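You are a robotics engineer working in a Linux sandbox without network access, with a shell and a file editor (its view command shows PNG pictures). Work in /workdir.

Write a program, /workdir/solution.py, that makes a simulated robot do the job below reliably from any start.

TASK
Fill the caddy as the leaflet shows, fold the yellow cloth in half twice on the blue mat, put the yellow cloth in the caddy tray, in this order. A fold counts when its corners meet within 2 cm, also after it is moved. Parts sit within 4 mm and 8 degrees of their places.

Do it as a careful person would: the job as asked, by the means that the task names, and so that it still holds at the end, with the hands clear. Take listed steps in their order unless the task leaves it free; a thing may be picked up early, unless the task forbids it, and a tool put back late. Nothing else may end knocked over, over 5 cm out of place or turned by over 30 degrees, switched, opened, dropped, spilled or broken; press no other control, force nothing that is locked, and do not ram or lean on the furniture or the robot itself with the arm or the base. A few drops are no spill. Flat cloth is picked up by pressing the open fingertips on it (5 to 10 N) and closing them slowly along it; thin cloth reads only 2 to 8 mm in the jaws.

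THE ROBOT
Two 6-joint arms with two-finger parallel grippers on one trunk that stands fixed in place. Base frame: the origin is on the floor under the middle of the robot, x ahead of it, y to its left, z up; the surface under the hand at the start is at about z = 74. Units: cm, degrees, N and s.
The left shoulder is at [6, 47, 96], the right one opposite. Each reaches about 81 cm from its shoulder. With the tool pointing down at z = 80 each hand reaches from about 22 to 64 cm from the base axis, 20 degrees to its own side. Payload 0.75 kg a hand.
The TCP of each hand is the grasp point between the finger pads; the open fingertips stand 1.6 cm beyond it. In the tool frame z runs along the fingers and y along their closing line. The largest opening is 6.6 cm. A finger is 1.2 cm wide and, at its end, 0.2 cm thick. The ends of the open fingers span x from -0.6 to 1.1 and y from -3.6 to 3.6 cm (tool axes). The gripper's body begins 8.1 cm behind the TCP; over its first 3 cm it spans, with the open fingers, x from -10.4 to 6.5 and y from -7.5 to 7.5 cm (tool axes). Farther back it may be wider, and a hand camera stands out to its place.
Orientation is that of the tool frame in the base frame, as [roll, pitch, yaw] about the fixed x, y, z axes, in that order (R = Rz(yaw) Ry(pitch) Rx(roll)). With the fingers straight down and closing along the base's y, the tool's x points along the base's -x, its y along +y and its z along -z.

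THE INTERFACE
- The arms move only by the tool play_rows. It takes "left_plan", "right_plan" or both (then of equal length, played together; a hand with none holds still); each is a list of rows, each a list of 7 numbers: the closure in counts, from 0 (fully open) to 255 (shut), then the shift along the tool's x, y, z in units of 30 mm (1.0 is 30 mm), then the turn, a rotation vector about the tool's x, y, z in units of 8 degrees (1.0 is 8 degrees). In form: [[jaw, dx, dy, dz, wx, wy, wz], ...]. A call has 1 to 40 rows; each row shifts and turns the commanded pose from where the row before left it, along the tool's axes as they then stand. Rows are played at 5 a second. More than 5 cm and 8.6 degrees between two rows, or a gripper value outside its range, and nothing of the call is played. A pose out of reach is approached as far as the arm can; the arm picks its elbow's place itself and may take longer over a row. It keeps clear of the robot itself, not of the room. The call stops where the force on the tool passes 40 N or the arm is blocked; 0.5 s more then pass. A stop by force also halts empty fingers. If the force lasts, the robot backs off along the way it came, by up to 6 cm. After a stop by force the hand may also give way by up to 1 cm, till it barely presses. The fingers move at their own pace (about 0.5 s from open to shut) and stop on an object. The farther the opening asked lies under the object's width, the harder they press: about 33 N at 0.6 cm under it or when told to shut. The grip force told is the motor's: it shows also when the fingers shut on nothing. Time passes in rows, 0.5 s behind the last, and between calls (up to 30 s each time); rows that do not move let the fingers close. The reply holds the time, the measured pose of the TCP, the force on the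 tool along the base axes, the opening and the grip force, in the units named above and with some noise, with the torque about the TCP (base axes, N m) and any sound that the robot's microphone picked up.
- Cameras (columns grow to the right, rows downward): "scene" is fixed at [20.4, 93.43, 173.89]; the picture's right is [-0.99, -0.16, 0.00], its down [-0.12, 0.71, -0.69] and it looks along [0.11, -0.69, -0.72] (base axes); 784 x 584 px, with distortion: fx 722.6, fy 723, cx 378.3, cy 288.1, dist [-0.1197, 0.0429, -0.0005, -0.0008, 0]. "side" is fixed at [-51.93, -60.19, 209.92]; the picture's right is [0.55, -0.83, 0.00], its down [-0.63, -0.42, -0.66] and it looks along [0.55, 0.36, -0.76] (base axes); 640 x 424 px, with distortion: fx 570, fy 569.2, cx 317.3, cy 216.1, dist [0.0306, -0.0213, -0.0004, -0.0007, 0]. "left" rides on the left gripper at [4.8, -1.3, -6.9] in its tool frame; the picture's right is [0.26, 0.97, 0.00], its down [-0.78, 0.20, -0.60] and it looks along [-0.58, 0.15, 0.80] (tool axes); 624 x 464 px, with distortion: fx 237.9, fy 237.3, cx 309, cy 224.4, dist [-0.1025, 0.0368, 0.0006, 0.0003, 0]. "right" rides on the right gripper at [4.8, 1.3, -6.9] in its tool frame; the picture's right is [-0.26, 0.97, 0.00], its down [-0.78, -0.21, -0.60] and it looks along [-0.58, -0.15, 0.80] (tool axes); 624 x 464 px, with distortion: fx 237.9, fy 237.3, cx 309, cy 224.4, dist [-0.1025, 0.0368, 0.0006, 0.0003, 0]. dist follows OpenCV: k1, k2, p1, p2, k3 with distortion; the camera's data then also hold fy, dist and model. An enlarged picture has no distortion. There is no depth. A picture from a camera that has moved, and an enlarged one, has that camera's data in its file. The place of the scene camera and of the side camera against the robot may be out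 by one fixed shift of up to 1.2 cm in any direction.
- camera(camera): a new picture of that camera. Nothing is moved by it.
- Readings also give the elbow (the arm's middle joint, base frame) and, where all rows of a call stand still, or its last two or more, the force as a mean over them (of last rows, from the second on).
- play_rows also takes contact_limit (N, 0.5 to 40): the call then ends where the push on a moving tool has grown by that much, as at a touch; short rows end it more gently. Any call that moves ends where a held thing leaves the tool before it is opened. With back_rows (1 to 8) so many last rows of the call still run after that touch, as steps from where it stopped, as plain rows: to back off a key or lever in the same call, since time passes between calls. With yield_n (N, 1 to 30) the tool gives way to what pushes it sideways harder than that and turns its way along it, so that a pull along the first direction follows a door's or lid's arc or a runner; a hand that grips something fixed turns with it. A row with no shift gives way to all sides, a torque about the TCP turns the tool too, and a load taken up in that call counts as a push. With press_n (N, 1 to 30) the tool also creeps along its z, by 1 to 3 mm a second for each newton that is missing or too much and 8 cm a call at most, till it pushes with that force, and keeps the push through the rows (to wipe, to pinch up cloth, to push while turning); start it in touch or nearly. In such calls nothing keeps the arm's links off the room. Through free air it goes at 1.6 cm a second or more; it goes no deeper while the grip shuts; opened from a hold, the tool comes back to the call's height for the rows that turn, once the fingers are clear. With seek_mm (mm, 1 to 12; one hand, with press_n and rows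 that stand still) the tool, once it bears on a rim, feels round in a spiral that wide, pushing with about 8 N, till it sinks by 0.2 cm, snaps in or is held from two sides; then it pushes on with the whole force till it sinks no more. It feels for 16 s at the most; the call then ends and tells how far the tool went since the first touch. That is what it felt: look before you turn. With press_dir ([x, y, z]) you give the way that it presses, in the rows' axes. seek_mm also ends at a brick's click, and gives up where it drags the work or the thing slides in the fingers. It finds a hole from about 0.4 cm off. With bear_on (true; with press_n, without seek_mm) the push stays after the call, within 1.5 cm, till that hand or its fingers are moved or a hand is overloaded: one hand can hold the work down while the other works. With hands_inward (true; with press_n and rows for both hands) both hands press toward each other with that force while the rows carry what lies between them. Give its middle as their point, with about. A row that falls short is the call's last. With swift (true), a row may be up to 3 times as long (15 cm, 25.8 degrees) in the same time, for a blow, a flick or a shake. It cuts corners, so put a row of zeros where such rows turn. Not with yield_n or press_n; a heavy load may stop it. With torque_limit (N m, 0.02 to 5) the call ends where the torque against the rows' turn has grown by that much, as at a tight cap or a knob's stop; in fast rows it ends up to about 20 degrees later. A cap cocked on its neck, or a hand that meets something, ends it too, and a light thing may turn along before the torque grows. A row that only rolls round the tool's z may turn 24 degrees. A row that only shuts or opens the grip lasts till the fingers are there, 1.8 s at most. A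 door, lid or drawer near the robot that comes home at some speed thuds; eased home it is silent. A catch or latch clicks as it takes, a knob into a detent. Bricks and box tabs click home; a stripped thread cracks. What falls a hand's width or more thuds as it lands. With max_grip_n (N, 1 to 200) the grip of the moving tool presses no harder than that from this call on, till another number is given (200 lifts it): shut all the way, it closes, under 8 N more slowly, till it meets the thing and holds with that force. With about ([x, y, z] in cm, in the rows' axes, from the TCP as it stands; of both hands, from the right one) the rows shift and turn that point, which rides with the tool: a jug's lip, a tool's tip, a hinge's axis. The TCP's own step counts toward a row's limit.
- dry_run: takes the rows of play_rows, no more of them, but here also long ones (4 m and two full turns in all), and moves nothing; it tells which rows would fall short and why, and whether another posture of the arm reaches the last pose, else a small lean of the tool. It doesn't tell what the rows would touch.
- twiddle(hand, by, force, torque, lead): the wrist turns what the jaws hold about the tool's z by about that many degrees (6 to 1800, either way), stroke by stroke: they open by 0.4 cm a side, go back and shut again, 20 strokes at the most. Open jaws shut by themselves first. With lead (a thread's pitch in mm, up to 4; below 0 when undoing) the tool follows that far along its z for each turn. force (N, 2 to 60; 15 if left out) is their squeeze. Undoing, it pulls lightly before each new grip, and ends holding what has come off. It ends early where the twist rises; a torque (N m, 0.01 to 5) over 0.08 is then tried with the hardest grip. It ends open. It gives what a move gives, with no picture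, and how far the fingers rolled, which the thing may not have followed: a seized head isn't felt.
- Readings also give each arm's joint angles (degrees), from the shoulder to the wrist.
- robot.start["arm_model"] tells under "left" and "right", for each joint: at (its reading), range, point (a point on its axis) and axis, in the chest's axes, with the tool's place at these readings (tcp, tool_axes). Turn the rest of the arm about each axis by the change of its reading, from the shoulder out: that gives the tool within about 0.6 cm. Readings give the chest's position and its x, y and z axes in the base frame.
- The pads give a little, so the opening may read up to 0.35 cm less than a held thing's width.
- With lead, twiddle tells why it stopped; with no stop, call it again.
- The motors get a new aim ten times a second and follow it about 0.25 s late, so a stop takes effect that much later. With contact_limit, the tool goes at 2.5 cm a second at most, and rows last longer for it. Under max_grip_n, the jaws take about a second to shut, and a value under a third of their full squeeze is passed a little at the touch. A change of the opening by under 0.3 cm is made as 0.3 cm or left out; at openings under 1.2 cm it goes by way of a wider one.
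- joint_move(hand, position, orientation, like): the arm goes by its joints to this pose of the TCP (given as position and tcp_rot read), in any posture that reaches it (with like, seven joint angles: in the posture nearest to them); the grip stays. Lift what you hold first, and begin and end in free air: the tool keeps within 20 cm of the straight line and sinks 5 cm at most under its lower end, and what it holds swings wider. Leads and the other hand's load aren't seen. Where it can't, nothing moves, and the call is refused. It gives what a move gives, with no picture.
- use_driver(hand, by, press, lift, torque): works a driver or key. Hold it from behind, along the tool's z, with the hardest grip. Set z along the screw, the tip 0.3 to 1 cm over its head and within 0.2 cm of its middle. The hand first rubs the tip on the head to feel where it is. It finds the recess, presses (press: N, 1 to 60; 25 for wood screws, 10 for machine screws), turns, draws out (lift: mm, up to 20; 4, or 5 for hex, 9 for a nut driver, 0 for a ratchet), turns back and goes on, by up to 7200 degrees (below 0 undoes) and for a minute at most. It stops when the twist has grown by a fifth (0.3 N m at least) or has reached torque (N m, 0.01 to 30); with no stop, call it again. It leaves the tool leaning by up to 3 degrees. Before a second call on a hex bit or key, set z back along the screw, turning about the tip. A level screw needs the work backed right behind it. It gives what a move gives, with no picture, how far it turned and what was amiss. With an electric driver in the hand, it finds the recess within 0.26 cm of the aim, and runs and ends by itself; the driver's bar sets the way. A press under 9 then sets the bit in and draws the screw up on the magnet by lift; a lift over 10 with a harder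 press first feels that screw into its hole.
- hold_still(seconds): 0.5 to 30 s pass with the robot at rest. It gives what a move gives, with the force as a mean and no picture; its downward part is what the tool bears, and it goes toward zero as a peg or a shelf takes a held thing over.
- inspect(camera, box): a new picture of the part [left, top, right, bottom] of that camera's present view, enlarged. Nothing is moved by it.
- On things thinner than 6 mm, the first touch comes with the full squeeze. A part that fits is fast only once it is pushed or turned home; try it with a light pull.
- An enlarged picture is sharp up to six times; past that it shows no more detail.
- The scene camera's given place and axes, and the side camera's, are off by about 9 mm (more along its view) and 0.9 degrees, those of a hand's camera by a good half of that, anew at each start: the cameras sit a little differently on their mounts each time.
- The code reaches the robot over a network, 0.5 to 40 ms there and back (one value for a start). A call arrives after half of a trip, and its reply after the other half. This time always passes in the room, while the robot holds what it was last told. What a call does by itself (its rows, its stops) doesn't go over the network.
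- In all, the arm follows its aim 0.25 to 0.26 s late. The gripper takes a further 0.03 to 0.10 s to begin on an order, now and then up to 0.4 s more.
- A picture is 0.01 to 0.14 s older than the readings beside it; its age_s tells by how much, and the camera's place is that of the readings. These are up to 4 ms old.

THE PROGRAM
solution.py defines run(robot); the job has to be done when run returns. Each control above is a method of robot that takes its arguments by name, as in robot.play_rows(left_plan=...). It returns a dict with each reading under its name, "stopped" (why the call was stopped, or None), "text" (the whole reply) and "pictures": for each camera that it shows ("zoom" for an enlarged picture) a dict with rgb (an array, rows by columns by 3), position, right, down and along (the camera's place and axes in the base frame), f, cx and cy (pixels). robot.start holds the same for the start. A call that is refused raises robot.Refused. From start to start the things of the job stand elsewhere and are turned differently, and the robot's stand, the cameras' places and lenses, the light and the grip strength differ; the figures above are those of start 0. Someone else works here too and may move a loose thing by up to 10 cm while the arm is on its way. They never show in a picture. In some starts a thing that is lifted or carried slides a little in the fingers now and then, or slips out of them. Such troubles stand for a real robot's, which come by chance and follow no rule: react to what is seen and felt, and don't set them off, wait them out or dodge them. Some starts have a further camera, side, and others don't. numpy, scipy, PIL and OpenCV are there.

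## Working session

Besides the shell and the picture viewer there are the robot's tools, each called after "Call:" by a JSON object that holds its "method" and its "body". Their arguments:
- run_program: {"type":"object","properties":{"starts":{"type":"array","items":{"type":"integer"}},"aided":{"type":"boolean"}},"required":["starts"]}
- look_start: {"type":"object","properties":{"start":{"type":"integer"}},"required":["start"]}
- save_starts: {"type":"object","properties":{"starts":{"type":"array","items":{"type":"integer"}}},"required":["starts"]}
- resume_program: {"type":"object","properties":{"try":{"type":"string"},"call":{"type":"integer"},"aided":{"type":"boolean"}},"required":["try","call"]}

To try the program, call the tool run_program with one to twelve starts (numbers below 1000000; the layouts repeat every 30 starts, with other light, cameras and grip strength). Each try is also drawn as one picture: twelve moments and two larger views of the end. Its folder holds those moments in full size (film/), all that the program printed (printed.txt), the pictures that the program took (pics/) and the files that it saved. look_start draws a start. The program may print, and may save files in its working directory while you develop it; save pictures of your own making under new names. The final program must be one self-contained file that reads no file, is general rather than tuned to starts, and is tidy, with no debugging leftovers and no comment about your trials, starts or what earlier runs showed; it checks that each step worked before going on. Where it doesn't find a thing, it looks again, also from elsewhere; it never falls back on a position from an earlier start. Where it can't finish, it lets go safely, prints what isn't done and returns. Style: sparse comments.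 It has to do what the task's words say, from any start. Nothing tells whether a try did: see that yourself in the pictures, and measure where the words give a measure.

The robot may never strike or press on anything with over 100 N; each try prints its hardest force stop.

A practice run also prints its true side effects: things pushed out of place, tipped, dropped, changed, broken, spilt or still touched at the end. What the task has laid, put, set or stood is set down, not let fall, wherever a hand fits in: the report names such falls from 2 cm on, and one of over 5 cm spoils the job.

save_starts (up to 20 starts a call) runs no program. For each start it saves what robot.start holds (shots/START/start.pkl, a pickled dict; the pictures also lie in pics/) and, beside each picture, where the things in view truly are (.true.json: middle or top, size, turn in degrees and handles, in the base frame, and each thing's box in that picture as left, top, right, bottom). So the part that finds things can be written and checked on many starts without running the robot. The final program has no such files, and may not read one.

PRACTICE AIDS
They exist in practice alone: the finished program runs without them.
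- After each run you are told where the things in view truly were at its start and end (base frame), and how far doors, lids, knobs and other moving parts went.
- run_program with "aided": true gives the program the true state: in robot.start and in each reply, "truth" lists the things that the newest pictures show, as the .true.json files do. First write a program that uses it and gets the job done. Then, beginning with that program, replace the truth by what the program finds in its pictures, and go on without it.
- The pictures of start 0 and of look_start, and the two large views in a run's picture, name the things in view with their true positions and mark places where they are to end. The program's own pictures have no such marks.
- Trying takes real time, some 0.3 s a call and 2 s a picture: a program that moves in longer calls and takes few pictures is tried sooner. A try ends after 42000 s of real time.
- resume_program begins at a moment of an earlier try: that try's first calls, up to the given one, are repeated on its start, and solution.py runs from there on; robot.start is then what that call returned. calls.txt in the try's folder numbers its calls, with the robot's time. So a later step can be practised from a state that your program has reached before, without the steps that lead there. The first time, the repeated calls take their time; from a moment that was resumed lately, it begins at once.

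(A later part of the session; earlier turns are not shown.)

```bash
cd /workdir && cat src/p2_view.py src/p6_cloth.py
```

```text
# ---------------------------------------------------------------- pictures

def sample(image, pixels):
    flat = np.asarray(pixels, np.float32).reshape(-1, 2)
    padded = np.resize(flat, (len(flat) // 1024 + 1, 1024, 2))
    values = cv2.remap(np.asarray(image, np.float32), padded, None, cv2.INTER_LINEAR)
    values = values.reshape((-1,) + image.shape[2:])[:len(flat)]
    return values.reshape(np.shape(pixels)[:-1] + image.shape[2:])


def disc(radius):
    y, x = np.mgrid[-int(radius):int(radius) + 1, -int(radius):int(radius) + 1]
    return (np.hypot(x, y) <= radius).astype(np.uint8)


def grid(centre, half, cell):
    ticks = np.arange(-round(half / cell), round(half / cell) + 1) * cell
    return np.stack(np.meshgrid(centre[0] + ticks, centre[1] + ticks), -1)


class View:
    """A picture from a hand's camera."""

    def __init__(self, arm, picture):
        self.arm, self.joints = arm, arm.joints
        axes = Rotation.from_matrix(np.transpose([picture[k] for k in ("right", "down", "along")]))
        self.reading = frame(picture["position"], axes.as_matrix())
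        self.mount = np.linalg.inv(arm.reading) @ self.reading
        self.focal = np.array([picture["f"], picture.get("fy", picture["f"])])
        self.centre = np.array([picture["cx"], picture["cy"]])
        self.dist = np.array(picture.get("dist", np.zeros(5)), float)
        self.raw = cv2.GaussianBlur(np.asarray(picture["rgb"], np.float32), (0, 0), 0.7)
        self.size = np.array(self.raw.shape[1::-1])
        self.masks = {}

    @property
    def rgb(self):
        return self.raw * self.arm.balance

    @property
    def frame(self):
        return self.arm.camera(self.joints, self.reading, self.arm.error)

    def project(self, points, camera=None):
        camera = self.frame if camera is None else camera
        local = (points - camera[:3, 3]) @ camera[:3, :3]
        x, y = np.moveaxis(np.clip(local[..., :2] / np.maximum(local[..., 2:], 0.01), -4, 4), -1, 0)
        k1, k2, p1, p2 = self.dist[:4]
        r = x * x + y * y
        gain = 1 + k1 * r + k2 * r * r + 2 * (p1 * y + p2 * x)
        return np.stack([x * gain + p2 * r, y * gain + p1 * r], -1) * self.focal + self.centre

    def rays(self, pixels):
        """Undistorted directions in the camera's axes, with z = 1."""
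        seen = (np.asarray(pixels, float) - self.centre) / self.focal
        rays = at_height(seen, 1.0)
        for _ in range(12):
            rays[..., :2] += 0.8 * (seen - (self.project(rays, np.eye(4)) - self.centre) / self.focal)
        return rays

    def on_level(self, pixels, z):
        camera = self.frame
        rays = self.rays(pixels) @ camera[:3, :3].T
        return (camera[:3, 3] + rays * (z - camera[2, 3]) / rays[..., 2:])[..., :2]

    def shows(self, pixels, margin=2):
        return ((pixels >= margin) & (pixels <= self.size - 1 - margin)).all(-1)

    def mask(self, colour):
        key = colour, *self.arm.balance
        if key not in self.masks:
            self.masks[key] = self.classify(colour)
        return self.masks[key]

    def classify(self, colour):
        r, g, b = np.moveaxis(np.log(self.rgb + 8), -1, 0)
        red, blue, light = r - g, b - g, self.rgb.max(-1)
        grey = (np.abs(red - 0.08) < 0.25) & (np.abs(blue + 0.03) < 0.27)
        return {
            "blue": lambda: (blue - red > 0.4) & (red < -0.15) & (blue > 0.12),
            "wood": lambda: (red + 0.45 * blue > 0.08) & (red < 0.6) & (blue < -0.1),
            "yellow": lambda: (red + 0.42 * blue < 0.06) & (red > 0) & (red < 0.5) & (blue < -0.24),
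            "red": lambda: (red > 0.6) & (blue > -0.35),
            "green": lambda: (red < -0.12) & (blue < -0.3),
            "teal": lambda: (red < -0.35) & (np.abs(blue) < 0.25),
            "orange": lambda: (red > 0.42) & (blue < -0.48),
            "white": lambda: grey & (light > 150),
            "dark": lambda: grey & (light < 125),
        }[colour]()

    def tint(self, colour):
        return self.rgb @ np.float32({
            "red": (1, -0.5, -0.5), "green": (-0.6, 1.3, -0.7), "teal": (-1, 0.5, 0.5),
            "white": (0.2, 0.2, 0.2), "orange": (0.8, 0, -0.8)}[colour])


def look(arm):
    return View(arm, arm.robot.camera(camera=arm.name)["pictures"][arm.name])


def facing(point, distance, spin, lean=(0, 0)):
    """The pose from which the hand's camera sees the point clear of the fingers."""
    tool = pose(point, point[2], spin, lean)
    tool[:3] -= pose_frame(tool)[:3, :3] @ [4.8 - 0.2 * distance, 0, distance - 6.9]
    return tool



# ---------------------------------------------------------------- handling cloth

CLOTH = 29.5
TIP = 1.6


class Patch:
    """The cloth as it lies on the table, seen from above."""

    CELL = 0.2

    def __init__(self, views, near, level=MAT_TOP + 0.2):
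        spots = grid(near, 46, self.CELL)
        yellow, ground = np.zeros((2,) + spots.shape[:2], bool)
        for view in views:
            pixels = view.project(at_height(spots, level))
            yellow |= sample(view.mask("yellow"), pixels) > 0.5
            ground |= sample(view.mask("blue") | view.mask("wood"), pixels) > 0.5
        ground = cv2.morphologyEx(np.uint8(ground), cv2.MORPH_OPEN, disc(1)) > 0
        labels, _ = ndimage.label(cv2.morphologyEx(np.uint8(yellow & ~ground), cv2.MORPH_CLOSE, disc(2)))
        mask = ndimage.binary_fill_holes(labels == 1 + np.bincount(labels.ravel(), minlength=2)[1:].argmax())
        self.points, self.area = spots[mask], mask.sum() * self.CELL ** 2
        if self.area < 15:
            raise Trouble("the cloth is not in view")
        columns, rows = cv2.findContours(np.uint8(mask), cv2.RETR_EXTERNAL, cv2.CHAIN_APPROX_NONE)[0][0][:, 0].T
        self.rim = spots[rows, columns]
        self.bare = cv2.dilate(np.uint8(ground), disc(4))[rows, columns] > 0

    def around(self, point, radius):
        return self.points[norm(self.points - point) < radius]

    def inward(self, point, radius=4):
        return unit(self.around(point, radius).mean(0) - point)

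    def angle(self, point, radius):
        """The angle that the cloth fills round a point of its rim."""
        return 360 * len(self.around(point, radius)) * self.CELL ** 2 / (np.pi * radius ** 2)

    def farthest(self, way):
        return self.rim[(self.rim @ way).argmax()]


def fingertips(arm):
    return (arm.tool @ [0, 0, TIP, 1])[:3]


def pinches(arm, point, ridge):
    """Poses with both fingertips on the point, closing about square to the ridge, and their cost."""
    options = []
    for turn in range(-40, 41, 8):
        for yaw in (ridge + turn, ridge + turn + 180):
            for tilt in range(-24, 49, 4):
                tool = backed(pose(point, point[2], yaw, tilt * heading(yaw)), TIP)
                if arm.stretch(tool) < 60 and arm.reaches(tool, 57.5 + abs(tilt) / 18):
                    backward = heading(yaw) @ arm.outward(point) < -0.3
                    options.append(((turn / 20) ** 2 + (tilt / 40) ** 2 + backward, tool))
    if not options:
        raise Trouble(f"the {arm.name} hand does not reach the cloth")
    return sorted(options, key=lambda option: option[0])


def hand_cloud(arm, tool):
    matrix, wrist = pose_frame(tool), backed(tool, arm.HAND)[:3]
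    way = at_height(-arm.outward(wrist), 0.5)
    forearm = wrist + block((0, 12), (-3, 3), (-3, 3)) @ [way, at_height(left_of(way), 0), (0, 0, 1)]
    return np.concatenate([hand_points(arm.OPEN) @ matrix[:3, :3].T + matrix[:3, 3], forearm])


def pinch_pair(aims):
    """For each arm's point and ridge, a pose that leaves room for the other hand."""
    (right, first), (left, second) = ((arm, pinches(arm, *aim)[:60]) for arm, aim in aims.items())
    trees = [KDTree(hand_cloud(right, tool)) for _, tool in first]
    clouds = [np.concatenate([hand_cloud(left, shifted(tool, z=z)) for z in (0, 4, 8)]) for _, tool in second]
    for _, i, j in sorted((a[0] + b[0], i, j) for i, a in enumerate(first) for j, b in enumerate(second)):
        if trees[i].query(clouds[j], distance_upper_bound=2.5)[0].min() > 2.5:
            return {right: first[i][1], left: second[j][1]}
    raise Trouble("there is no room for both hands")


def dangling(arm, point, spin, lean=(0, 0)):
    """The pose with the fingertips at this point in the air, leaning farther out only where it must."""
    out = arm.outward(point)
    most = min(48 + 3 * (point[2] - TABLE), 90) - lean @ out
    tools = [backed(pose(point, point[2], spin, lean + tilt * out), TIP)
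             for tilt in sorted(np.arange(-40, max(most, 1), 2), key=abs)]
    for tool in tools:
        if arm.reaches(tool, min(57.5 + norm(tool[3:5]) / 18, 60)):
            return tool
    tool = min(tools, key=arm.stretch)
    return shifted(tool, min(60 - arm.stretch(tool), 0) * out)


def sweep(stops, step=3.0, wait=1):
    """Move one or both hands through their stops, keeping time with each other."""
    legs = {arm: [arm.pose, *map(arm.unwound, poses)] for arm, poses in stops.items()}
    ways = np.diff(list(legs.values()), axis=1)
    counts = np.maximum(norm(ways[..., :3]) / step, norm(ways[..., 3:]) / 7).max(0).astype(int) + 1
    return follow({arm: np.concatenate([np.linspace(a, b, n + 1)[1:] for a, b, n in zip(poses, poses[1:], counts)])
                   for arm, poses in legs.items()}, wait=wait)


def pinch(arm, tool, opening):
    """Press the open fingertips down, close them along the table and tell whether they hold cloth."""
    arm.opening = opening
    arm.move(shifted(tool, z=5), shifted(tool, z=1.2), wait=1)
    arm.settle(shifted(tool, z=0.4), 0.25, 2, height=0.4)
    arm.press([arm.row()] * 5, 5)
    note_('pressed', arm.name, tool, arm.pose[:3] - tool[:3], arm.force); look(arm)
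    rows = []
    for arm.opening in np.linspace(opening, 0, 6)[1:]:
        rows.append(arm.row())
    arm.press(rows + [arm.row()], 5)
    g = arm.pose[:3] - tool[:3], arm.gap, arm.grip
    arm.move(shifted(tool, z=2), step=1, wait=1)
    note_('closed', *g, 'lifted', arm.pose[:3] - tool[:3], arm.gap, arm.grip); look(arm)
    return arm.gap > 0.06


def lowest_tip(views, grip):
    """The lowest point of the cloth that hangs from the grip, or None."""
    plane = grid(grip, 15, 0.3).reshape(-1, 2)
    masks = [np.float32(cv2.dilate(np.uint8(view.mask("yellow")), disc(1.5))) for view in views]
    for z in np.arange(max(grip[2] - 1.5 * CLOTH, RIM + 2), grip[2] - 0.5 * CLOTH, 0.3):
        spots = at_height(plane, z)
        for view, mask in zip(views, masks):
            spots = spots[sample(mask, view.project(spots)) > 0.5] if len(spots) else spots
        if len(spots) > 2:
            return np.median(spots, 0)
    return None


def outside(place, size, points):
    """How far the points lie outside a rectangle; negative inside it."""
    local = placed(np.array([0, 0, -place[2]]), np.asarray(points)[..., :2] - place[:2])
    return (np.abs(local) - size / 2).max(-1)


def choose_bench(left, right, mat, caddy):
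    """Where both hands can spread the cloth: its near right corner and the way its right edge runs."""
    spots, options = grid(mat[:2] - CLOTH / 2, 16, 1.0).reshape(-1, 1, 2), []

    def excess(values):
        return np.maximum(values, 0).max(-1)

    for yaw in range(-30, 22, 3):
        def at(*points):
            return spots + placed(np.array([0, 0, yaw]), CLOTH * np.array(points))

        def distance(arm, *points):
            return norm(at(*points) - arm.shoulder[:2])

        off_mat = outside(mat, MAT_SIZE, at(*[(x, y) for x in (0, 0.5, 1) for y in (0, 1)]))
        lacking = np.max([excess(distance(right, (0, 0)) - 69), excess(distance(right, (1.1, 0)) - 76.7),
                          excess(24 - distance(left, (0, 1))), excess(distance(left, (0.85, 0.55)) - 70),
                          excess(24 - at((0, 0), (0, 1))[..., 0]), excess(off_mat - 5),
                          excess(3.5 - outside(caddy, CADDY_SIZE, at(*[(x / 7, 0) for x in range(9)])))], 0)
        cost = 20 * lacking + np.maximum(off_mat + 2, 0).sum(-1) + 0.3 * excess(distance(right, (0, 0)) - 59)
        options.append((cost.min(), *spots[cost.argmin(), 0], yaw))
    return np.array(min(options)[1:])
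```

```bash
cd /workdir && cat dev/cl.py dev/x5.py dev/hook.py dev/mk.sh; head -c 1500 dev/st.py
```

```text
class Dev:
    def __init__(s, robot, L, R, mat, caddy):
        s.robot, s.L, s.R, s.mat, s.caddy = robot, L, R, mat, caddy
        s.bench = choose_bench(L, R, mat, caddy); s.yaw = s.bench[2]; note_('bench', s.bench)
    def at(s, x, y, z=0): return placed(s.bench, [x, y, MAT_TOP + z])
    def shot(s, tag, cam='scene'): shot(s.robot, tag, cam)
    def peer(s, arm, point, distance, spin=0):
        ahead = arm.outward(point)
        stances = [facing(at_height(point, TABLE), distance, bearing(ahead) + spin, tilt * ahead) for tilt in range(10, 61, 5)]
        arm.opening = arm.OPEN
        arm.move(next((t for t in stances if arm.reaches(t, 58)), within_reach(arm, stances[0])), wait=1)
        return look(arm)
    def release(s, *arms):
        for a in arms: a.opening = 3.0
        sweep({a: [a.pose, a.pose, a.pose, shifted(a.pose, z=10)] for a in arms}, wait=0)
    def go(s, span, *stops, **k):
        sweep({s.L: [dangling(s.L, s.at(x, 1 + span, z), s.yaw - 60) for x, z in stops],
               s.R: [dangling(s.R, s.at(x, 1, z), s.yaw + 60) for x, z in stops]}, **k)
        note_('at', fingertips(s.L), fingertips(s.R), s.L.gap, s.R.gap)
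    def take_edge(s):
        L = s.L; tried = []
        for n in range(4):
            P = Patch([s.peer(L, s.mat[:2] + [3, 0], 38)], s.mat[:2])
            rim = P.rim[::2]
            odd = np.array([abs(P.angle(p, 2.5) - 90) + abs(P.angle(p, 6) - 90) for p in rim])
            cost = [min(odd[np.abs(norm(rim - p) - 7.5) < .5].min(initial=300), 300) + 2 * abs(P.angle(p, 3) - 170) + sum(500 * (norm(p - q) < 5) for q in tried) for p in rim]
            E = rim[np.argmin(cost)]; tried.append(E); inw = P.inward(E, 3)
            note_('area', P.area, 'E', E, TRUTH['yellow cloth']['own_corners'])
            t = pinch(L, E + 0.8 * inw, bearing(inw))
            if 0.06 < L.gap < 0.27 or n == 3: return t
            s.release(L)
    def level(s, point, way, back=0):
        return backed(pose(point, point[2], way, 90 * heading(way)), back)
    def find_tip(s, near, ways, back):
        views = []
        for way in ways:
            s.R.move(s.level(near, s.way + way, back), wait=1); views.append(look(s.R))
        tip = lowest_tip(views, fingertips(s.L))
        note_('tip', tip, min(TRUTH['yellow cloth']['own_corners'], key=lambda c: c[2]), 'grip', fingertips(s.L), s.R.joints)
        return tip
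    def hand_over(s):
        L, R = s.L, s.R; H = at_height(R.shoulder[:2] + 67 * R.outward(s.at(10, 14)), 120); s.way = bearing(R.outward(H)) + 42
        R.opening = R.OPEN
        sweep({L: [dangling(L, fingertips(L) + [0, 0, 25], L.pose[5]), dangling(L, H, bearing(L.outward(H)))],
               R: [pose((40, -22), 100, s.way, 45 * heading(s.way)), s.level(at_height(H, 93), s.way - 14, 22)]}, 4)
        tip = s.find_tip(at_height(H, 93), (-14, 14), 22)
        s.length = norm(tip - fingertips(L)); s.shot('hung')
        turn = wrap(s.way + 180 - bearing(tip - fingertips(L))); turn -= np.clip(turn, -40, 40)
        note_('length', s.length, 'turn', turn)
        goal = fingertips(L) + [0, 0, 91 - tip[2]]
        L.move(dangling(L, goal, L.pose[5] + turn), wait=2)
        near = goal + rot([0, 0, turn]) @ (tip - H)
        tip = s.find_tip(at_height(near, 92.5), (14, -14), 11)
        grasp = tip + 1.3 * unit(fingertips(L) - tip)
        R.move(s.level(grasp, s.way, 7), wait=1); look(R)
        R.move(s.level(grasp, s.way, 0), step=2, wait=1); R.settle(s.level(grasp, s.way, 0), 0.4, 2, height=0.3); look(R)
        R.jaws(0, rows=4); look(R); note_('caught', R.gap, R.pose[:3] - grasp); s.shot('caught')
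        s.length = norm(fingertips(L) - R.pose[:3])
    def second_corner(s):
        L, R = s.L, s.R; span = s.length - 1
        s.go(span, (29, 28), step=4, wait=1); s.shot('hung AP')
        s.go(span, (20, 21), (4, 5), (1, 3), step=3); s.shot('laid AP')
        s.release(L)
        P = Patch([s.peer(L, s.at(20, 15), 30)], s.mat[:2])
        B = P.farthest(heading(s.yaw)); inw = P.inward(B); note_('B', B, inw, P.angle(B, 2.5), P.angle(B, 5), norm(B - fingertips(R)[:2]))
        pinch(L, B + 1.5 * inw, bearing(inw))
    def spread(s):
        L, R = s.L, s.R
        span = min(norm(fingertips(L) - fingertips(R)), 26); note_('span', span)
        sweep({a: [dangling(a, fingertips(a) + [0, 0, 16], a.pose[5])] for a in (L, R)}, 4, wait=0)
        s.go(span, (20, 30), (31, 29), step=4, wait=1); s.shot('hung AB')
        s.go(span, (25, 25), (4, 4), (1, 2), step=3); s.shot('laid AB')
        s.release(L, R); R.move(pose((32, -20), 98, 40))
        P = Patch([s.peer(L, s.at(14, 14), 40)], s.mat[:2]); note_('area', P.area); s.shot('end')
    def spread_away(s):
        L, R = s.L, s.R
        span = min(norm(fingertips(L) - fingertips(R)), 25.5); note_('span', span)
        sweep({a: [dangling(a, at_height(fingertips(a), max(fingertips(a)[2], 90)), a.pose[5])] for a in (L, R)}, 4, wait=0)
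        s.go(span, (8, 31), (-4, 30), step=4, wait=1); s.shot('hung AB')
        s.go(span, (2, 26), (22, 7), (26, 5), step=3); s.shot('laid away')
        s.release(L, R)
    def corner_near(s, arm, c, inw, span=6):
        P = Patch([look(arm)], c); rim = P.rim[norm(P.rim - c) < span]
        new = rim[(rim @ inw).argmin()]; note_('corner', arm.name, new, new - c, P.angle(new, 2.5), P.bare[norm(P.rim - new) < 1.5].mean(), TRUTH['yellow cloth']['own_corners'])
        return new
    def scoop(s, arm, tool, c, inw, depth):
        for n in range(3):
            arm.opening = arm.OPEN
            arm.move(raised(arm.pose, 86), shifted(tool, z=8), wait=1)
            new = s.corner_near(arm, c, inw); tool = shifted(tool, new - c); c = new
            if pinch(arm, tool, arm.OPEN): return
        raise Trouble('no pinch')
    def take_two(s, cr, cl, body, depth):
        e = unit(cl - cr); f = left_of(e) * np.sign(left_of(e) @ body)
        aims = {s.R: (cr, unit(f + e)), s.L: (cl, unit(f - e))}
        tools = pinch_pair({a: (at_height(c + depth * i, MAT_TOP), bearing(i)) for a, (c, i) in aims.items()})
        s.L.move(shifted(tools[s.L], -8 * s.L.outward(cl), 14))
        for a, (c, i) in aims.items(): s.scoop(a, tools[a], c, i, depth)
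    def lay_fold(s, corner, f, e, width, depth):
        L, R = s.L, s.R; inset = depth / 2 ** .5
        aims = {R: (corner, unit(f + e)), L: (corner + width * e, unit(f - e))}
        grips = {a: c + depth * i for a, (c, i) in aims.items()}
        grips[L] = grips[L] - 0.8 * e
        tools = pinch_pair({a: (at_height(grips[a], MAT_TOP), bearing(aims[a][1])) for a in aims}); note_('tools', *tools.values())
        def stop(a, x, z): return dangling(a, at_height(grips[a] + x * f, MAT_TOP + z), tools[a][5], tools[a][3:5])
        def go(*stops, **k):
            sweep({a: [stop(a, *p) for p in stops] for a in aims}, **k); note_('at', fingertips(L), fingertips(R), L.gap, R.gap)
        hang = CLOTH - inset
        old = unit(fingertips(L) - fingertips(R))[:2]; body = left_of(old) * np.sign(left_of(e) @ f)
        up = {a: [dangling(a, at_height(fingertips(a)[:2] + x * body, MAT_TOP + z), a.pose[5], a.pose[3:5]) for x, z in ((4, 15), (4, hang + 4))] for a in aims}
        sweep({a: up[a] + [stop(a, -7, hang + 3)] for a in aims}, 4, wait=3); s.shot('hung')
        go((-5, hang - 1), (0, hang - 4.5), (12.5, hang - 14.5), step=2.5); s.shot('half')
        go((8, 11.5), (4, 8), step=2)
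        for a, (c, i) in aims.items():
            new = s.corner_near(a, c, i, 8); aims[a] = new, i
        e = unit(aims[L][0] - aims[R][0]); f = left_of(e) * np.sign(left_of(e) @ f); note_('width', norm(aims[L][0] - aims[R][0]))
        for a, (c, i) in aims.items():
            ridge = heading(tools[a][5]); grips[a] = c + depth * ridge * np.sign(ridge @ i)
        go((1, 4), (0, 1.2), step=1.5); go((0, .5), step=1); look(L); look(R); s.shot('folded')
        for a in aims: a.opening = 4
        sweep({a: [a.pose] * 2 for a in aims}, wait=1)
        sweep({a: [shifted(a.pose, z=4), shifted(a.pose, -6 * a.outward(a.pose), 12)] for a in aims}, wait=0)
        R.move(shifted(R.pose, -12 * R.outward(R.pose), 6) * [1, 1, 1, 0, 0, 1])
        P = Patch([s.peer(L, aims[R][0] + width / 2 * e + 7 * f, 18 + width / 2)], s.mat[:2]); s.shot('released')
        return P, f, e
    def fold1(s):
        L, R = s.L, s.R; f, e = heading(s.yaw), heading(s.yaw + 90)
        R.move(dangling(R, s.at(0, -12, 16), s.yaw + 60))
        P = Patch([s.peer(L, s.at(3, 14), 36)], s.mat[:2]); note_('area', P.area)
        s.take_two(P.farthest(-f - e), P.farthest(e - f), f, 2.0)
        return s.lay_fold(s.bench[:2] + 2 * f + e, f, e, CLOTH, 2.0)
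    def fold2(s, P, f, e):
        R = s.R
        s.take_two(P.farthest(-f - e), P.farthest(f - e), e, 2.6)
        out = R.outward(s.mat[:2]); corner = R.shoulder[:2] + 64 * out
        return s.lay_fold(corner, heading(bearing(out) + 50), heading(bearing(out) - 40), CLOTH / 2, 2.6)
    def carry(s, P, f, e):
        L, R = s.L, s.R; c = P.farthest(-f - e); inw = unit(f + e); park(L)
        tool = pinches(R, at_height(c + 2.8 * inw, MAT_TOP), bearing(inw))[0][1]
        s.scoop(R, tool, c, inw, 2.8)
        way = heading(s.caddy[2] + 135); goal = placed(s.caddy, [0, -3]) - 7.5 * way
        put = pinches(R, at_height(goal, FLOOR + .8), bearing(way))[0][1]
        def stop(x, z): return dangling(R, at_height(goal + x * way, FLOOR + z), put[5], put[3:5])
        sweep({R: [dangling(R, at_height(c + 10 * inw, MAT_TOP + 23), tool[5]), stop(12, 23)]}, 3, wait=2); s.shot('carried'); note_(R.gap)
        sweep({R: [stop(19, 18), stop(14, 14), stop(2, 3), put]}, 2); s.shot('put')
        R.jaws(4, 2, 1); R.move(shifted(R.pose, z=10)); s.peer(R, placed(s.caddy, [0, -3]), 26); s.shot('end')
def run(robot):
    d = Dev(*restore(robot)); L = d.L
    try:
        d.carry(*d.fold2(*d.fold1()))
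    except Trouble as e: print(e)
    finally: dump(); print('t', NOW[0], round(time.time() - T0))

import pickle, time
np.set_printoptions(precision=2, suppress=True, linewidth=200)
LOG = dict(views=[], ev=[]); T0 = time.time(); TRUTH = {}; LAST = {}; NCALL = [0]; NOW = [0]
def note_(*a):
    with open('log.txt', 'a') as f: print('[%d %.0f %.0f]' % (NCALL[0], NOW[0], time.time() - T0), *a, file=f)
def dump(): pickle.dump(LOG, open('log.pkl', 'wb'))
class Spy:
    def __init__(s, robot):
        s.r = robot; s.start = robot.start; s.Refused = robot.Refused; s.take(robot.start)
        LOG['start'] = {k: v for k, v in robot.start.items() if k != 'pictures'}
    def take(s, r):
        LAST.update({a: b for a, b in r.items() if a.startswith(('left_', 'right_'))})
        NOW[0] = r.get('time', NOW[0]) or 0
        for t in r.get('truth') or []: TRUTH[t['name']] = dict(t, at=NCALL[0])
    def __getattr__(s, k):
        def f(**kw):
            r = getattr(s.r, k)(**kw); NCALL[0] += 1; s.take(r)
            if r.get('stopped'): note_('STOP', k, r['stopped'])
            for name, pic in (r.get('pictures') or {}).items():
                LOG['views'].append(dict(call=NCALL[0], cam=kw.get('camera'), pic={a: b for a, b in pic.items() if a != 'rgb'},
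                    reply=dict(LAST, truth=r.get('truth'))))
            return r
        return f
def shot(robot, tag, cam='scene'):
    robot.camera(camera=cam); t = TRUTH['yellow cloth']; LOG['views'][-1]['tag'] = tag
    note_('SHOT', tag, t['at'] == NCALL[0], t['own_corners'], t['lies_open'], t['top_z'], {k: v for k, v in t.items() if k not in ('name', 'centre', 'corners', 'top_z', 'own_corners', 'lies_open', 'box', 'at')})
#!/bin/sh
# dev/mk.sh experiment.py : solution.py = sources (without the final run) + hook + experiment
cd /workdir; cat $(ls src/p*.py | grep -v p9_) dev/hook.py "$@" > solution.py; python3 -m py_compile solution.py
STATE = {'L': np.array([0.0129, -0.4753, 0.2546, 1.5477, 0.057, -0.68, 0.0401, 0.0586, 0.0628, 0.1828, 0.3261, -0.1682, 0.2585, 0.4449, 0.7076, -0.6542, -0.2691]), 'R': np.array([0.2662, 0.1299, 0.0552, 1.1826, -2.2274, 5.4796, -0.0449, -0.0558, 0.0001, 0.1287, -0.1466, 0.048, -0.0271, -0.3352, -0.1941, 0.0497, 0.0594]), 'mat': np.array([50.6087, 18.0561, -99.2766]), 'caddy': np.array([49.9117, -17.2779, -99.2651]), 'bal': np.array([[1.0495, 1.0031, 0.9789], [1.0651, 1.0385, 1.0145]]), 'caddy_end': np.array([48.9742, -18.1364, -99.4154])}
def restore(robot):
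    robot = Spy(robot); L, R = Arm(robot, 'left'), Arm(robot, 'right'); LOG['state'] = STATE
    L.error, R.error = STATE['L'], STATE['R']; L.balance, R.balance = np.float32(STATE['bal'])
    return robot, L, R, STATE['mat'], STATE.get('caddy_end', STATE['caddy'])
```

```bash
cd /workdir && cat src/p3_survey.py src/p4_items.py
```

```text
# ---------------------------------------------------------------- mat, caddy and calibration

Marks = namedtuple("Marks", "view thing points rays normals")


def find_rectangle(views, colour, size, yaws):
    """Rough place of the rectangle of this size that has this colour inside and wood around it."""
    votes = [(view, 1.0 * view.mask(colour) - view.mask("wood")) for view in views]
    best = size.prod() / 3, None
    for yaw in yaws:
        spots = placed(np.array([50, 0, yaw]), grid((0, 0), 75, 1.0))
        vote = np.clip(sum(sample(m, v.project(at_height(spots, TABLE))) for v, m in votes), -1, 1)
        inner, outer = (cv2.boxFilter(vote, -1, tuple(int(s) + band for s in size), normalize=False)
                        for band in (0, 6))
        score = 2 * inner - outer
        if score.max() > best[0]:
            best = score.max(), np.r_[spots.reshape(-1, 2)[score.argmax()], yaw]
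    return best[1]


def border(size):
    """Points round a rectangle, with their outward directions."""
    corners = size / 2 * [[-1, -1], [1, -1], [1, 1], [-1, 1]]
    sides = [np.linspace(a, b, 42)[1:-1] for a, b in zip(corners, np.roll(corners, -1, 0))]
    return np.concatenate(sides), np.repeat([-90, 0, 90, 180], 40)


def edge_marks(view, thing, colour, place, points, outward, span):
    """Where the colour gives way to wood, sought within span pixels of these points."""
    outward, expected = heading(place[2] + outward), placed(place, points)
    pixels = view.project(expected)
    normals = unit(left_of(view.project(expected + 0.01 * at_height(left_of(outward), 0)) - pixels))
    steps = np.arange(-span - 5, span + 5.1, 0.5)
    lines = pixels[:, None] + steps[:, None] * normals[:, None]
    inside, wood = (np.roll(ndimage.uniform_filter1d(sample(view.mask(name), lines), 5), shift, 1)
                    for name, shift in ((colour, 7), ("wood", -7)))
    between = (inside * wood > 0.9) & (np.abs(steps) <= span)
    rise = np.maximum(np.gradient(sample(view.tint("orange"), lines), axis=1), 1e-3)
    peak = steps[(rise * between).argmax(1)]
    offset = np.average(steps + 0 * rise, 1, rise ** 2 * (np.abs(steps - peak[:, None]) <= 2.5))
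    found = between.any(1)
    return Marks(view, thing, points[found], view.rays(pixels + offset[:, None] * normals)[found], normals[found])


def mat_marks(view, mat, span):
    points, outward = border(MAT_SIZE)
    return edge_marks(view, "mat", "blue", mat, at_height(points, MAT_TOP), outward, span)


def wall_marks(view, caddy, span):
    points, outward = border(CADDY_SIZE)
    faces_camera = ((view.frame[:2, 3] - placed(caddy, points)) * heading(caddy[2] + outward)).sum(1) > 0
    heights = np.where(faces_camera, TABLE, np.where(points[:, 1] > WELL_ROW - 3, RIM, WALL_TOP))
    return edge_marks(view, "caddy", "dark", caddy, at_height(points, heights), outward, span)


def ring(item, count=16):
    return at_height([item.well, WELL_ROW] + (item.width / 2 + 0.3) * heading(np.arange(count) * 360 / count), RIM)


def find_caddy(view):
    """Rough place of the caddy from the row of coloured rims round its wells, or None."""
    cell = 0.2
    spots = grid(view.on_level(view.size * [0.5, 0.25], RIM), 36, cell)
    pixels, answers = view.project(at_height(spots, RIM)), []
    for item in ITEMS:
        tint = sample(view.tint(item.colour), pixels)
        offsets = np.round((ring(item)[:, :2] - [item.well, WELL_ROW]) / cell).astype(int)
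        around = np.sort([np.roll(tint, -o[::-1], (0, 1)) for o in offsets], 0)[3]
        answer = np.clip((around - cv2.dilate(tint, disc(item.width / 4 / cell)) - 4) / 20, 0, 1)
        answers.append(cv2.GaussianBlur(cv2.dilate(answer, disc(3)), (0, 0), 1.5))
    best = 2.3, None
    for yaw in np.arange(-180, 0, 1.5):
        offsets = placed(np.array([0, 0, yaw]), [[item.well, 0] for item in ITEMS]) / cell
        score = sum(np.roll(a, -np.round(o[::-1]).astype(int), (0, 1)) for a, o in zip(answers, offsets))
        if score.max() > best[0]:
            best = score.max(), np.r_[spots.reshape(-1, 2)[score.argmax()] - WELL_ROW * heading(yaw + 90), yaw]
    if best[1] is None or len(rim_marks(view, best[1], 12).points) < 2 * 4:
        return None
    return best[1]


def rim_marks(view, caddy, span, items=ITEMS):
    """Middles of the rims that show whole, sought within span pixels of where they are expected."""
    points, found = [], []
    shifts = grid((0, 0), span, span / 24).reshape(-1, 1, 2)
    for item in items:
        outline = view.project(placed(caddy, ring(item, 24)))
        if not view.shows(outline).all() or np.linalg.eigvalsh(np.cov(outline.T))[0] < 6:
            continue
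        tint = view.tint(item.colour)
        hole = sample(tint, 0.4 * outline + 0.6 * outline.mean(0) + shifts).mean(1, keepdims=True)
        contrast = sample(tint, outline + shifts) - hole
        score = np.sqrt(np.maximum(contrast, 0)).mean(1)
        best = contrast[score.argmax()]
        if best.min() > max(6, 0.3 * np.median(best)):
            shift = np.average(shifts[:, 0], 0, np.maximum(score - 0.9 * score.max(), 0))
            if np.abs(shift).max() < 0.85 * span:
                points.append([item.well, WELL_ROW, RIM])
                found.append(view.project(placed(caddy, points[-1])) + shift)
    points, found = np.reshape(points, (-1, 3)), np.reshape(found, (-1, 2))
    return Marks(view, "caddy", points.repeat(2, 0), view.rays(found).repeat(2, 0),
                 np.tile(2.5 * np.eye(2), (len(points), 1)))


def mark_misfit(points, cameras, rays, normals):
    """Distance of the marks from where they were seen, in units of about a pixel."""
    local = np.einsum("ni,nij->nj", points - cameras[:, :3, 3], cameras[:, :3, :3])
    return 240 * ((local[:, :2] / local[:, 2:] - rays[:, :2]) * normals).sum(1)


def track_caddy(view, caddy):
    """The caddy's place, measured anew near the given one, or None."""
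    camera = view.frame
    for span in (12, 4):
        marks = wall_marks(view, caddy, span), rim_marks(view, caddy, span)
        points, rays, normals = (np.concatenate(part) for part in list(zip(*marks))[2:])
        if len(points) < 25:
            return None

        def misfit(place):
            return mark_misfit(placed(place, points), camera[None].repeat(len(points), 0), rays, normals)

        caddy, covariance = robust_fit(misfit, caddy, caddy, (1, 1, 3), 0.4)
    return caddy if np.median(np.abs(misfit(caddy))) < 1 and np.trace(covariance) < 0.1 else None


class Survey:
    """Fits the places of mat and caddy together with the errors of both arms and their cameras."""

    # distance, spin, lean outward, lean sideways
    STANCES = ((42, 0, 0, 0), (34, 65, -5, 0), (28, 60, 25, 25), (28, -25, 15, 30), (40, 0, 50, 0),
               (28, 25, 15, -30), (28, -60, 25, -25), (34, -65, -5, 0), (26, 0, -15, 0), (26, 0, 30, 0))

    def __init__(self, arms):
        self.arms, self.views, self.marks = arms, [], []
        self.mat = self.caddy = None

    def tour(self, arm, sights):
        for index, (distance, spin, out, aside) in enumerate(self.STANCES):
            sight = sights()[index % len(sights())]
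            ahead = arm.outward(sight)
            stance = facing(at_height(sight, TABLE), distance, bearing(ahead) + spin,
                            out * ahead + aside * left_of(ahead))
            stance[2] = max(stance[2], CLEAR)
            arm.move(within_reach(arm, stance), wait=1)
            self.add(look(arm))
        blues = [sample(m.view.raw, m.view.project(m.rays, np.eye(4)) - 5 * m.normals)
                 for m in self.marks if m.view.arm is arm and m.thing == "mat" and len(m.points)]
        if not blues:
            raise Trouble(f"the {arm.name} camera does not see the mat")
        arm.balance = MAT_COLOUR / np.median(np.concatenate(blues), 0)

    def add(self, view):
        self.views.append(view)
        self.marks.append(mat_marks(view, self.mat, 35))
        self.fit()
        if self.caddy is None:
            self.caddy = find_caddy(view)
        if self.caddy is not None:
            self.marks.append(rim_marks(view, self.caddy, 14))
            self.fit()

    def refine(self):
        self.marks = [mat_marks(view, self.mat, 4) for view in self.views]
        if self.caddy is not None:
            self.marks += [find(view, self.caddy, 5) for view in self.views for find in (rim_marks, wall_marks)]
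        return self.fit()

    def fit(self):
        groups = []
        for number, arm in enumerate(self.arms):
            for thing in ("mat", "caddy"):
                marks = [m for m in self.marks if m.view.arm is arm and m.thing == thing and len(m.points)]
                if marks:
                    groups.append((number, thing, np.array([m.view.joints for m in marks]),
                                   np.array([m.view.reading for m in marks]),
                                   np.repeat(range(len(marks)), [len(m.points) for m in marks]),
                                   *(np.concatenate(part) for part in list(zip(*marks))[2:])))
        if not groups:
            return np.inf

        def misfit(x):
            places, errors = {"mat": x[:3], "caddy": x[3:6]}, x[6:].reshape(2, -1)
            return np.concatenate([
                mark_misfit(placed(places[thing], points),
                            self.arms[number].camera(joints, readings, errors[number])[index], rays, normals)
                for number, thing, joints, readings, index, points, rays, normals in groups])

        places = np.r_[self.mat, np.zeros(3) if self.caddy is None else self.caddy]
        errors = np.concatenate([arm.error for arm in self.arms])
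        x, self.cov = robust_fit(misfit, np.r_[places, errors], np.r_[places, 0 * errors],
                          np.r_[[10] * 6, Arm.ERROR_SPREAD, Arm.ERROR_SPREAD], 0.4)
        self.mat, self.caddy = x[:3], None if self.caddy is None else x[3:6]
        for arm, error in zip(self.arms, x[6:].reshape(2, -1)):
            arm.error = error
        return np.median(np.abs(misfit(x)))


CLEAR = TABLE + 19


def within_reach(arm, tool):
    """The pose, drawn toward the shoulder or pushed from it as far as the arm needs."""
    options = (shifted(tool, way * size * arm.outward(tool)) for size in range(60) for way in (-1, 1))
    return next((option for option in options if arm.reaches(option, 57)), tool)


def raised(tool, z):
    return shifted(tool, z=max(z - tool[2], 0))


def travel(arm, tool):
    """Go there over the top of everything on the table."""
    if arm.move(raised(arm.pose, CLEAR), raised(tool, CLEAR), tool, wait=1):
        raise Trouble(f"the {arm.name} arm was stopped on its way")


def park(arm):
    rest = pose((30, 48 * arm.side), 106, 0)
    if norm(arm.pose[:3] - rest[:3]) > 4:
        travel(arm, rest)


def survey_table(robot, left, right):
    survey = Survey((left, right))
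    views = [View(arm, robot.start["pictures"][arm.name]) for arm in (left, right)]
    park(right)
    for y in (22, 42, 2):
        left.move(pose((36, y), 112, 0), wait=1)
        views.append(look(left))
        survey.mat = find_rectangle(views, "blue", MAT_SIZE, range(-180, 0, 3))
        if survey.mat is not None:
            break
    else:
        raise Trouble("the blue mat was not found")
    survey.add(views[-1])

    def near_mat(*spots):
        return list(placed(np.r_[survey.mat[:2], wrap(survey.mat[2], 90)], spots))

    def wells():
        return [] if survey.caddy is None else [placed(survey.caddy, [0, WELL_ROW])]

    survey.tour(left, lambda: near_mat((0, -12), (-12, 12), (-12, -14), (10, -18), (10, 12)))
    park(left)
    survey.tour(right, lambda: near_mat((0, -26), (-14, -24)) + wells())
    survey.refine()
    if survey.refine() > 1 or survey.caddy is None:
        raise Trouble("the mat and the caddy could not be measured")
    return survey


# ---------------------------------------------------------------- finding the items

def item_evidence(view, item, spots):
    """For each spot, how well the picture shows the item standing there, from 0 to 1."""
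    camera = view.frame
    near = unit(camera[:2, 3] - spots[..., :2])
    aside = left_of(near)

    def around(image, radius, angles, z):
        offsets = radius * heading(np.array(angles))
        return sample(image, view.project(
            np.array([spots + at_height(a * near + b * aside, z) for a, b in offsets]), camera))

    def stands_out(inner, angles, z):
        return np.clip(norm(around(shades, body + 0.7, angles, z) - inner) / 1.2 - 0.7, 0, 1).mean(0)

    body, waist, shades = item.width / 2, 0.52 * item.shoulder, np.sqrt(view.rgb)
    top = around(view.mask(item.cap), item.cap_width / 4, (0, 90, 180, 270), item.height).mean(0)
    top *= stands_out(around(shades, 0, (0,), item.height), range(80, 281, 40), item.height) ** 1.5
    label = np.sqrt(np.mean([around(view.mask(item.label), body, (-40, 0, 40), waist + dz)
                             for dz in (-0.6, 0.6)], (0, 1)))
    label *= stands_out(around(shades, body, (-40, 0, 40), waist).mean(0), (-90, 90), waist)
    ground = around(view.mask("wood") | view.mask("blue"), body + 1.2, (-100, -50, 0, 50, 100), 0).mean(0)
    from_above = norm(camera[:2, 3] - spots[:, :2]) < 0.2 * (camera[2, 3] - spots[:, 2])
    return (top * np.maximum(label, 0.7 * from_above)
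            * np.where(spots[:, 2] > TABLE, 1, np.clip(0.35 + 1.5 * ground, 0, 1)))


def outline_contrast(view, item, spots):
    """For each spot, how sharply the colour changes across the outline of the item standing there."""
    camera = view.frame
    offset = camera[:3, 3] - spots.mean(0)
    near = bearing(offset)
    body, cap = item.width / 2, item.cap_width / 2
    flank = np.degrees(np.arccos(min(body / norm(offset[:2]), 1)))
    marks = [(body, near + side * flank, z) for side in (-1, 1) for z in np.linspace(0.4, 1, 7) * item.shoulder]
    marks += [(r, near + a, z) for r, z in ((cap, item.height), (body, item.shoulder))
              for a in np.linspace(flank, 360 - flank, 14)]
    radius, angle, z = np.transpose(marks)
    inner, outer = (sample(np.sqrt(view.rgb), view.project(
        spots[:, None] + at_height((radius[:, None] + gap) * heading(angle), z), camera))
        for gap in np.array([-1, 1]) * norm(offset) / 200)
    shown = (inner.min(-1) > 0) & (outer.min(-1) > 0)
    return np.sqrt(norm(inner - outer))[:, shown.all(0)].sum(1)


def find_item(views, item, near, span, foot=TABLE):
    """Where the item stands upright within span of near, or None."""
    spots = at_height(grid(near, span, 0.4).reshape(-1, 2), foot)
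    evidence = np.array([item_evidence(view, item, spots) for view in views])
    best = (evidence ** 2).sum(0).argmax()
    witnesses = [view for view, e in zip(views, evidence[:, best]) if e > 0.35]
    if len(witnesses) < min(2, (len(views) + 1) // 2):
        return None
    spots = at_height(grid(spots[best], 0.9, 0.05).reshape(-1, 2), foot)
    return spots[sum(outline_contrast(view, item, spots) for view in witnesses).argmax(), :2]
```

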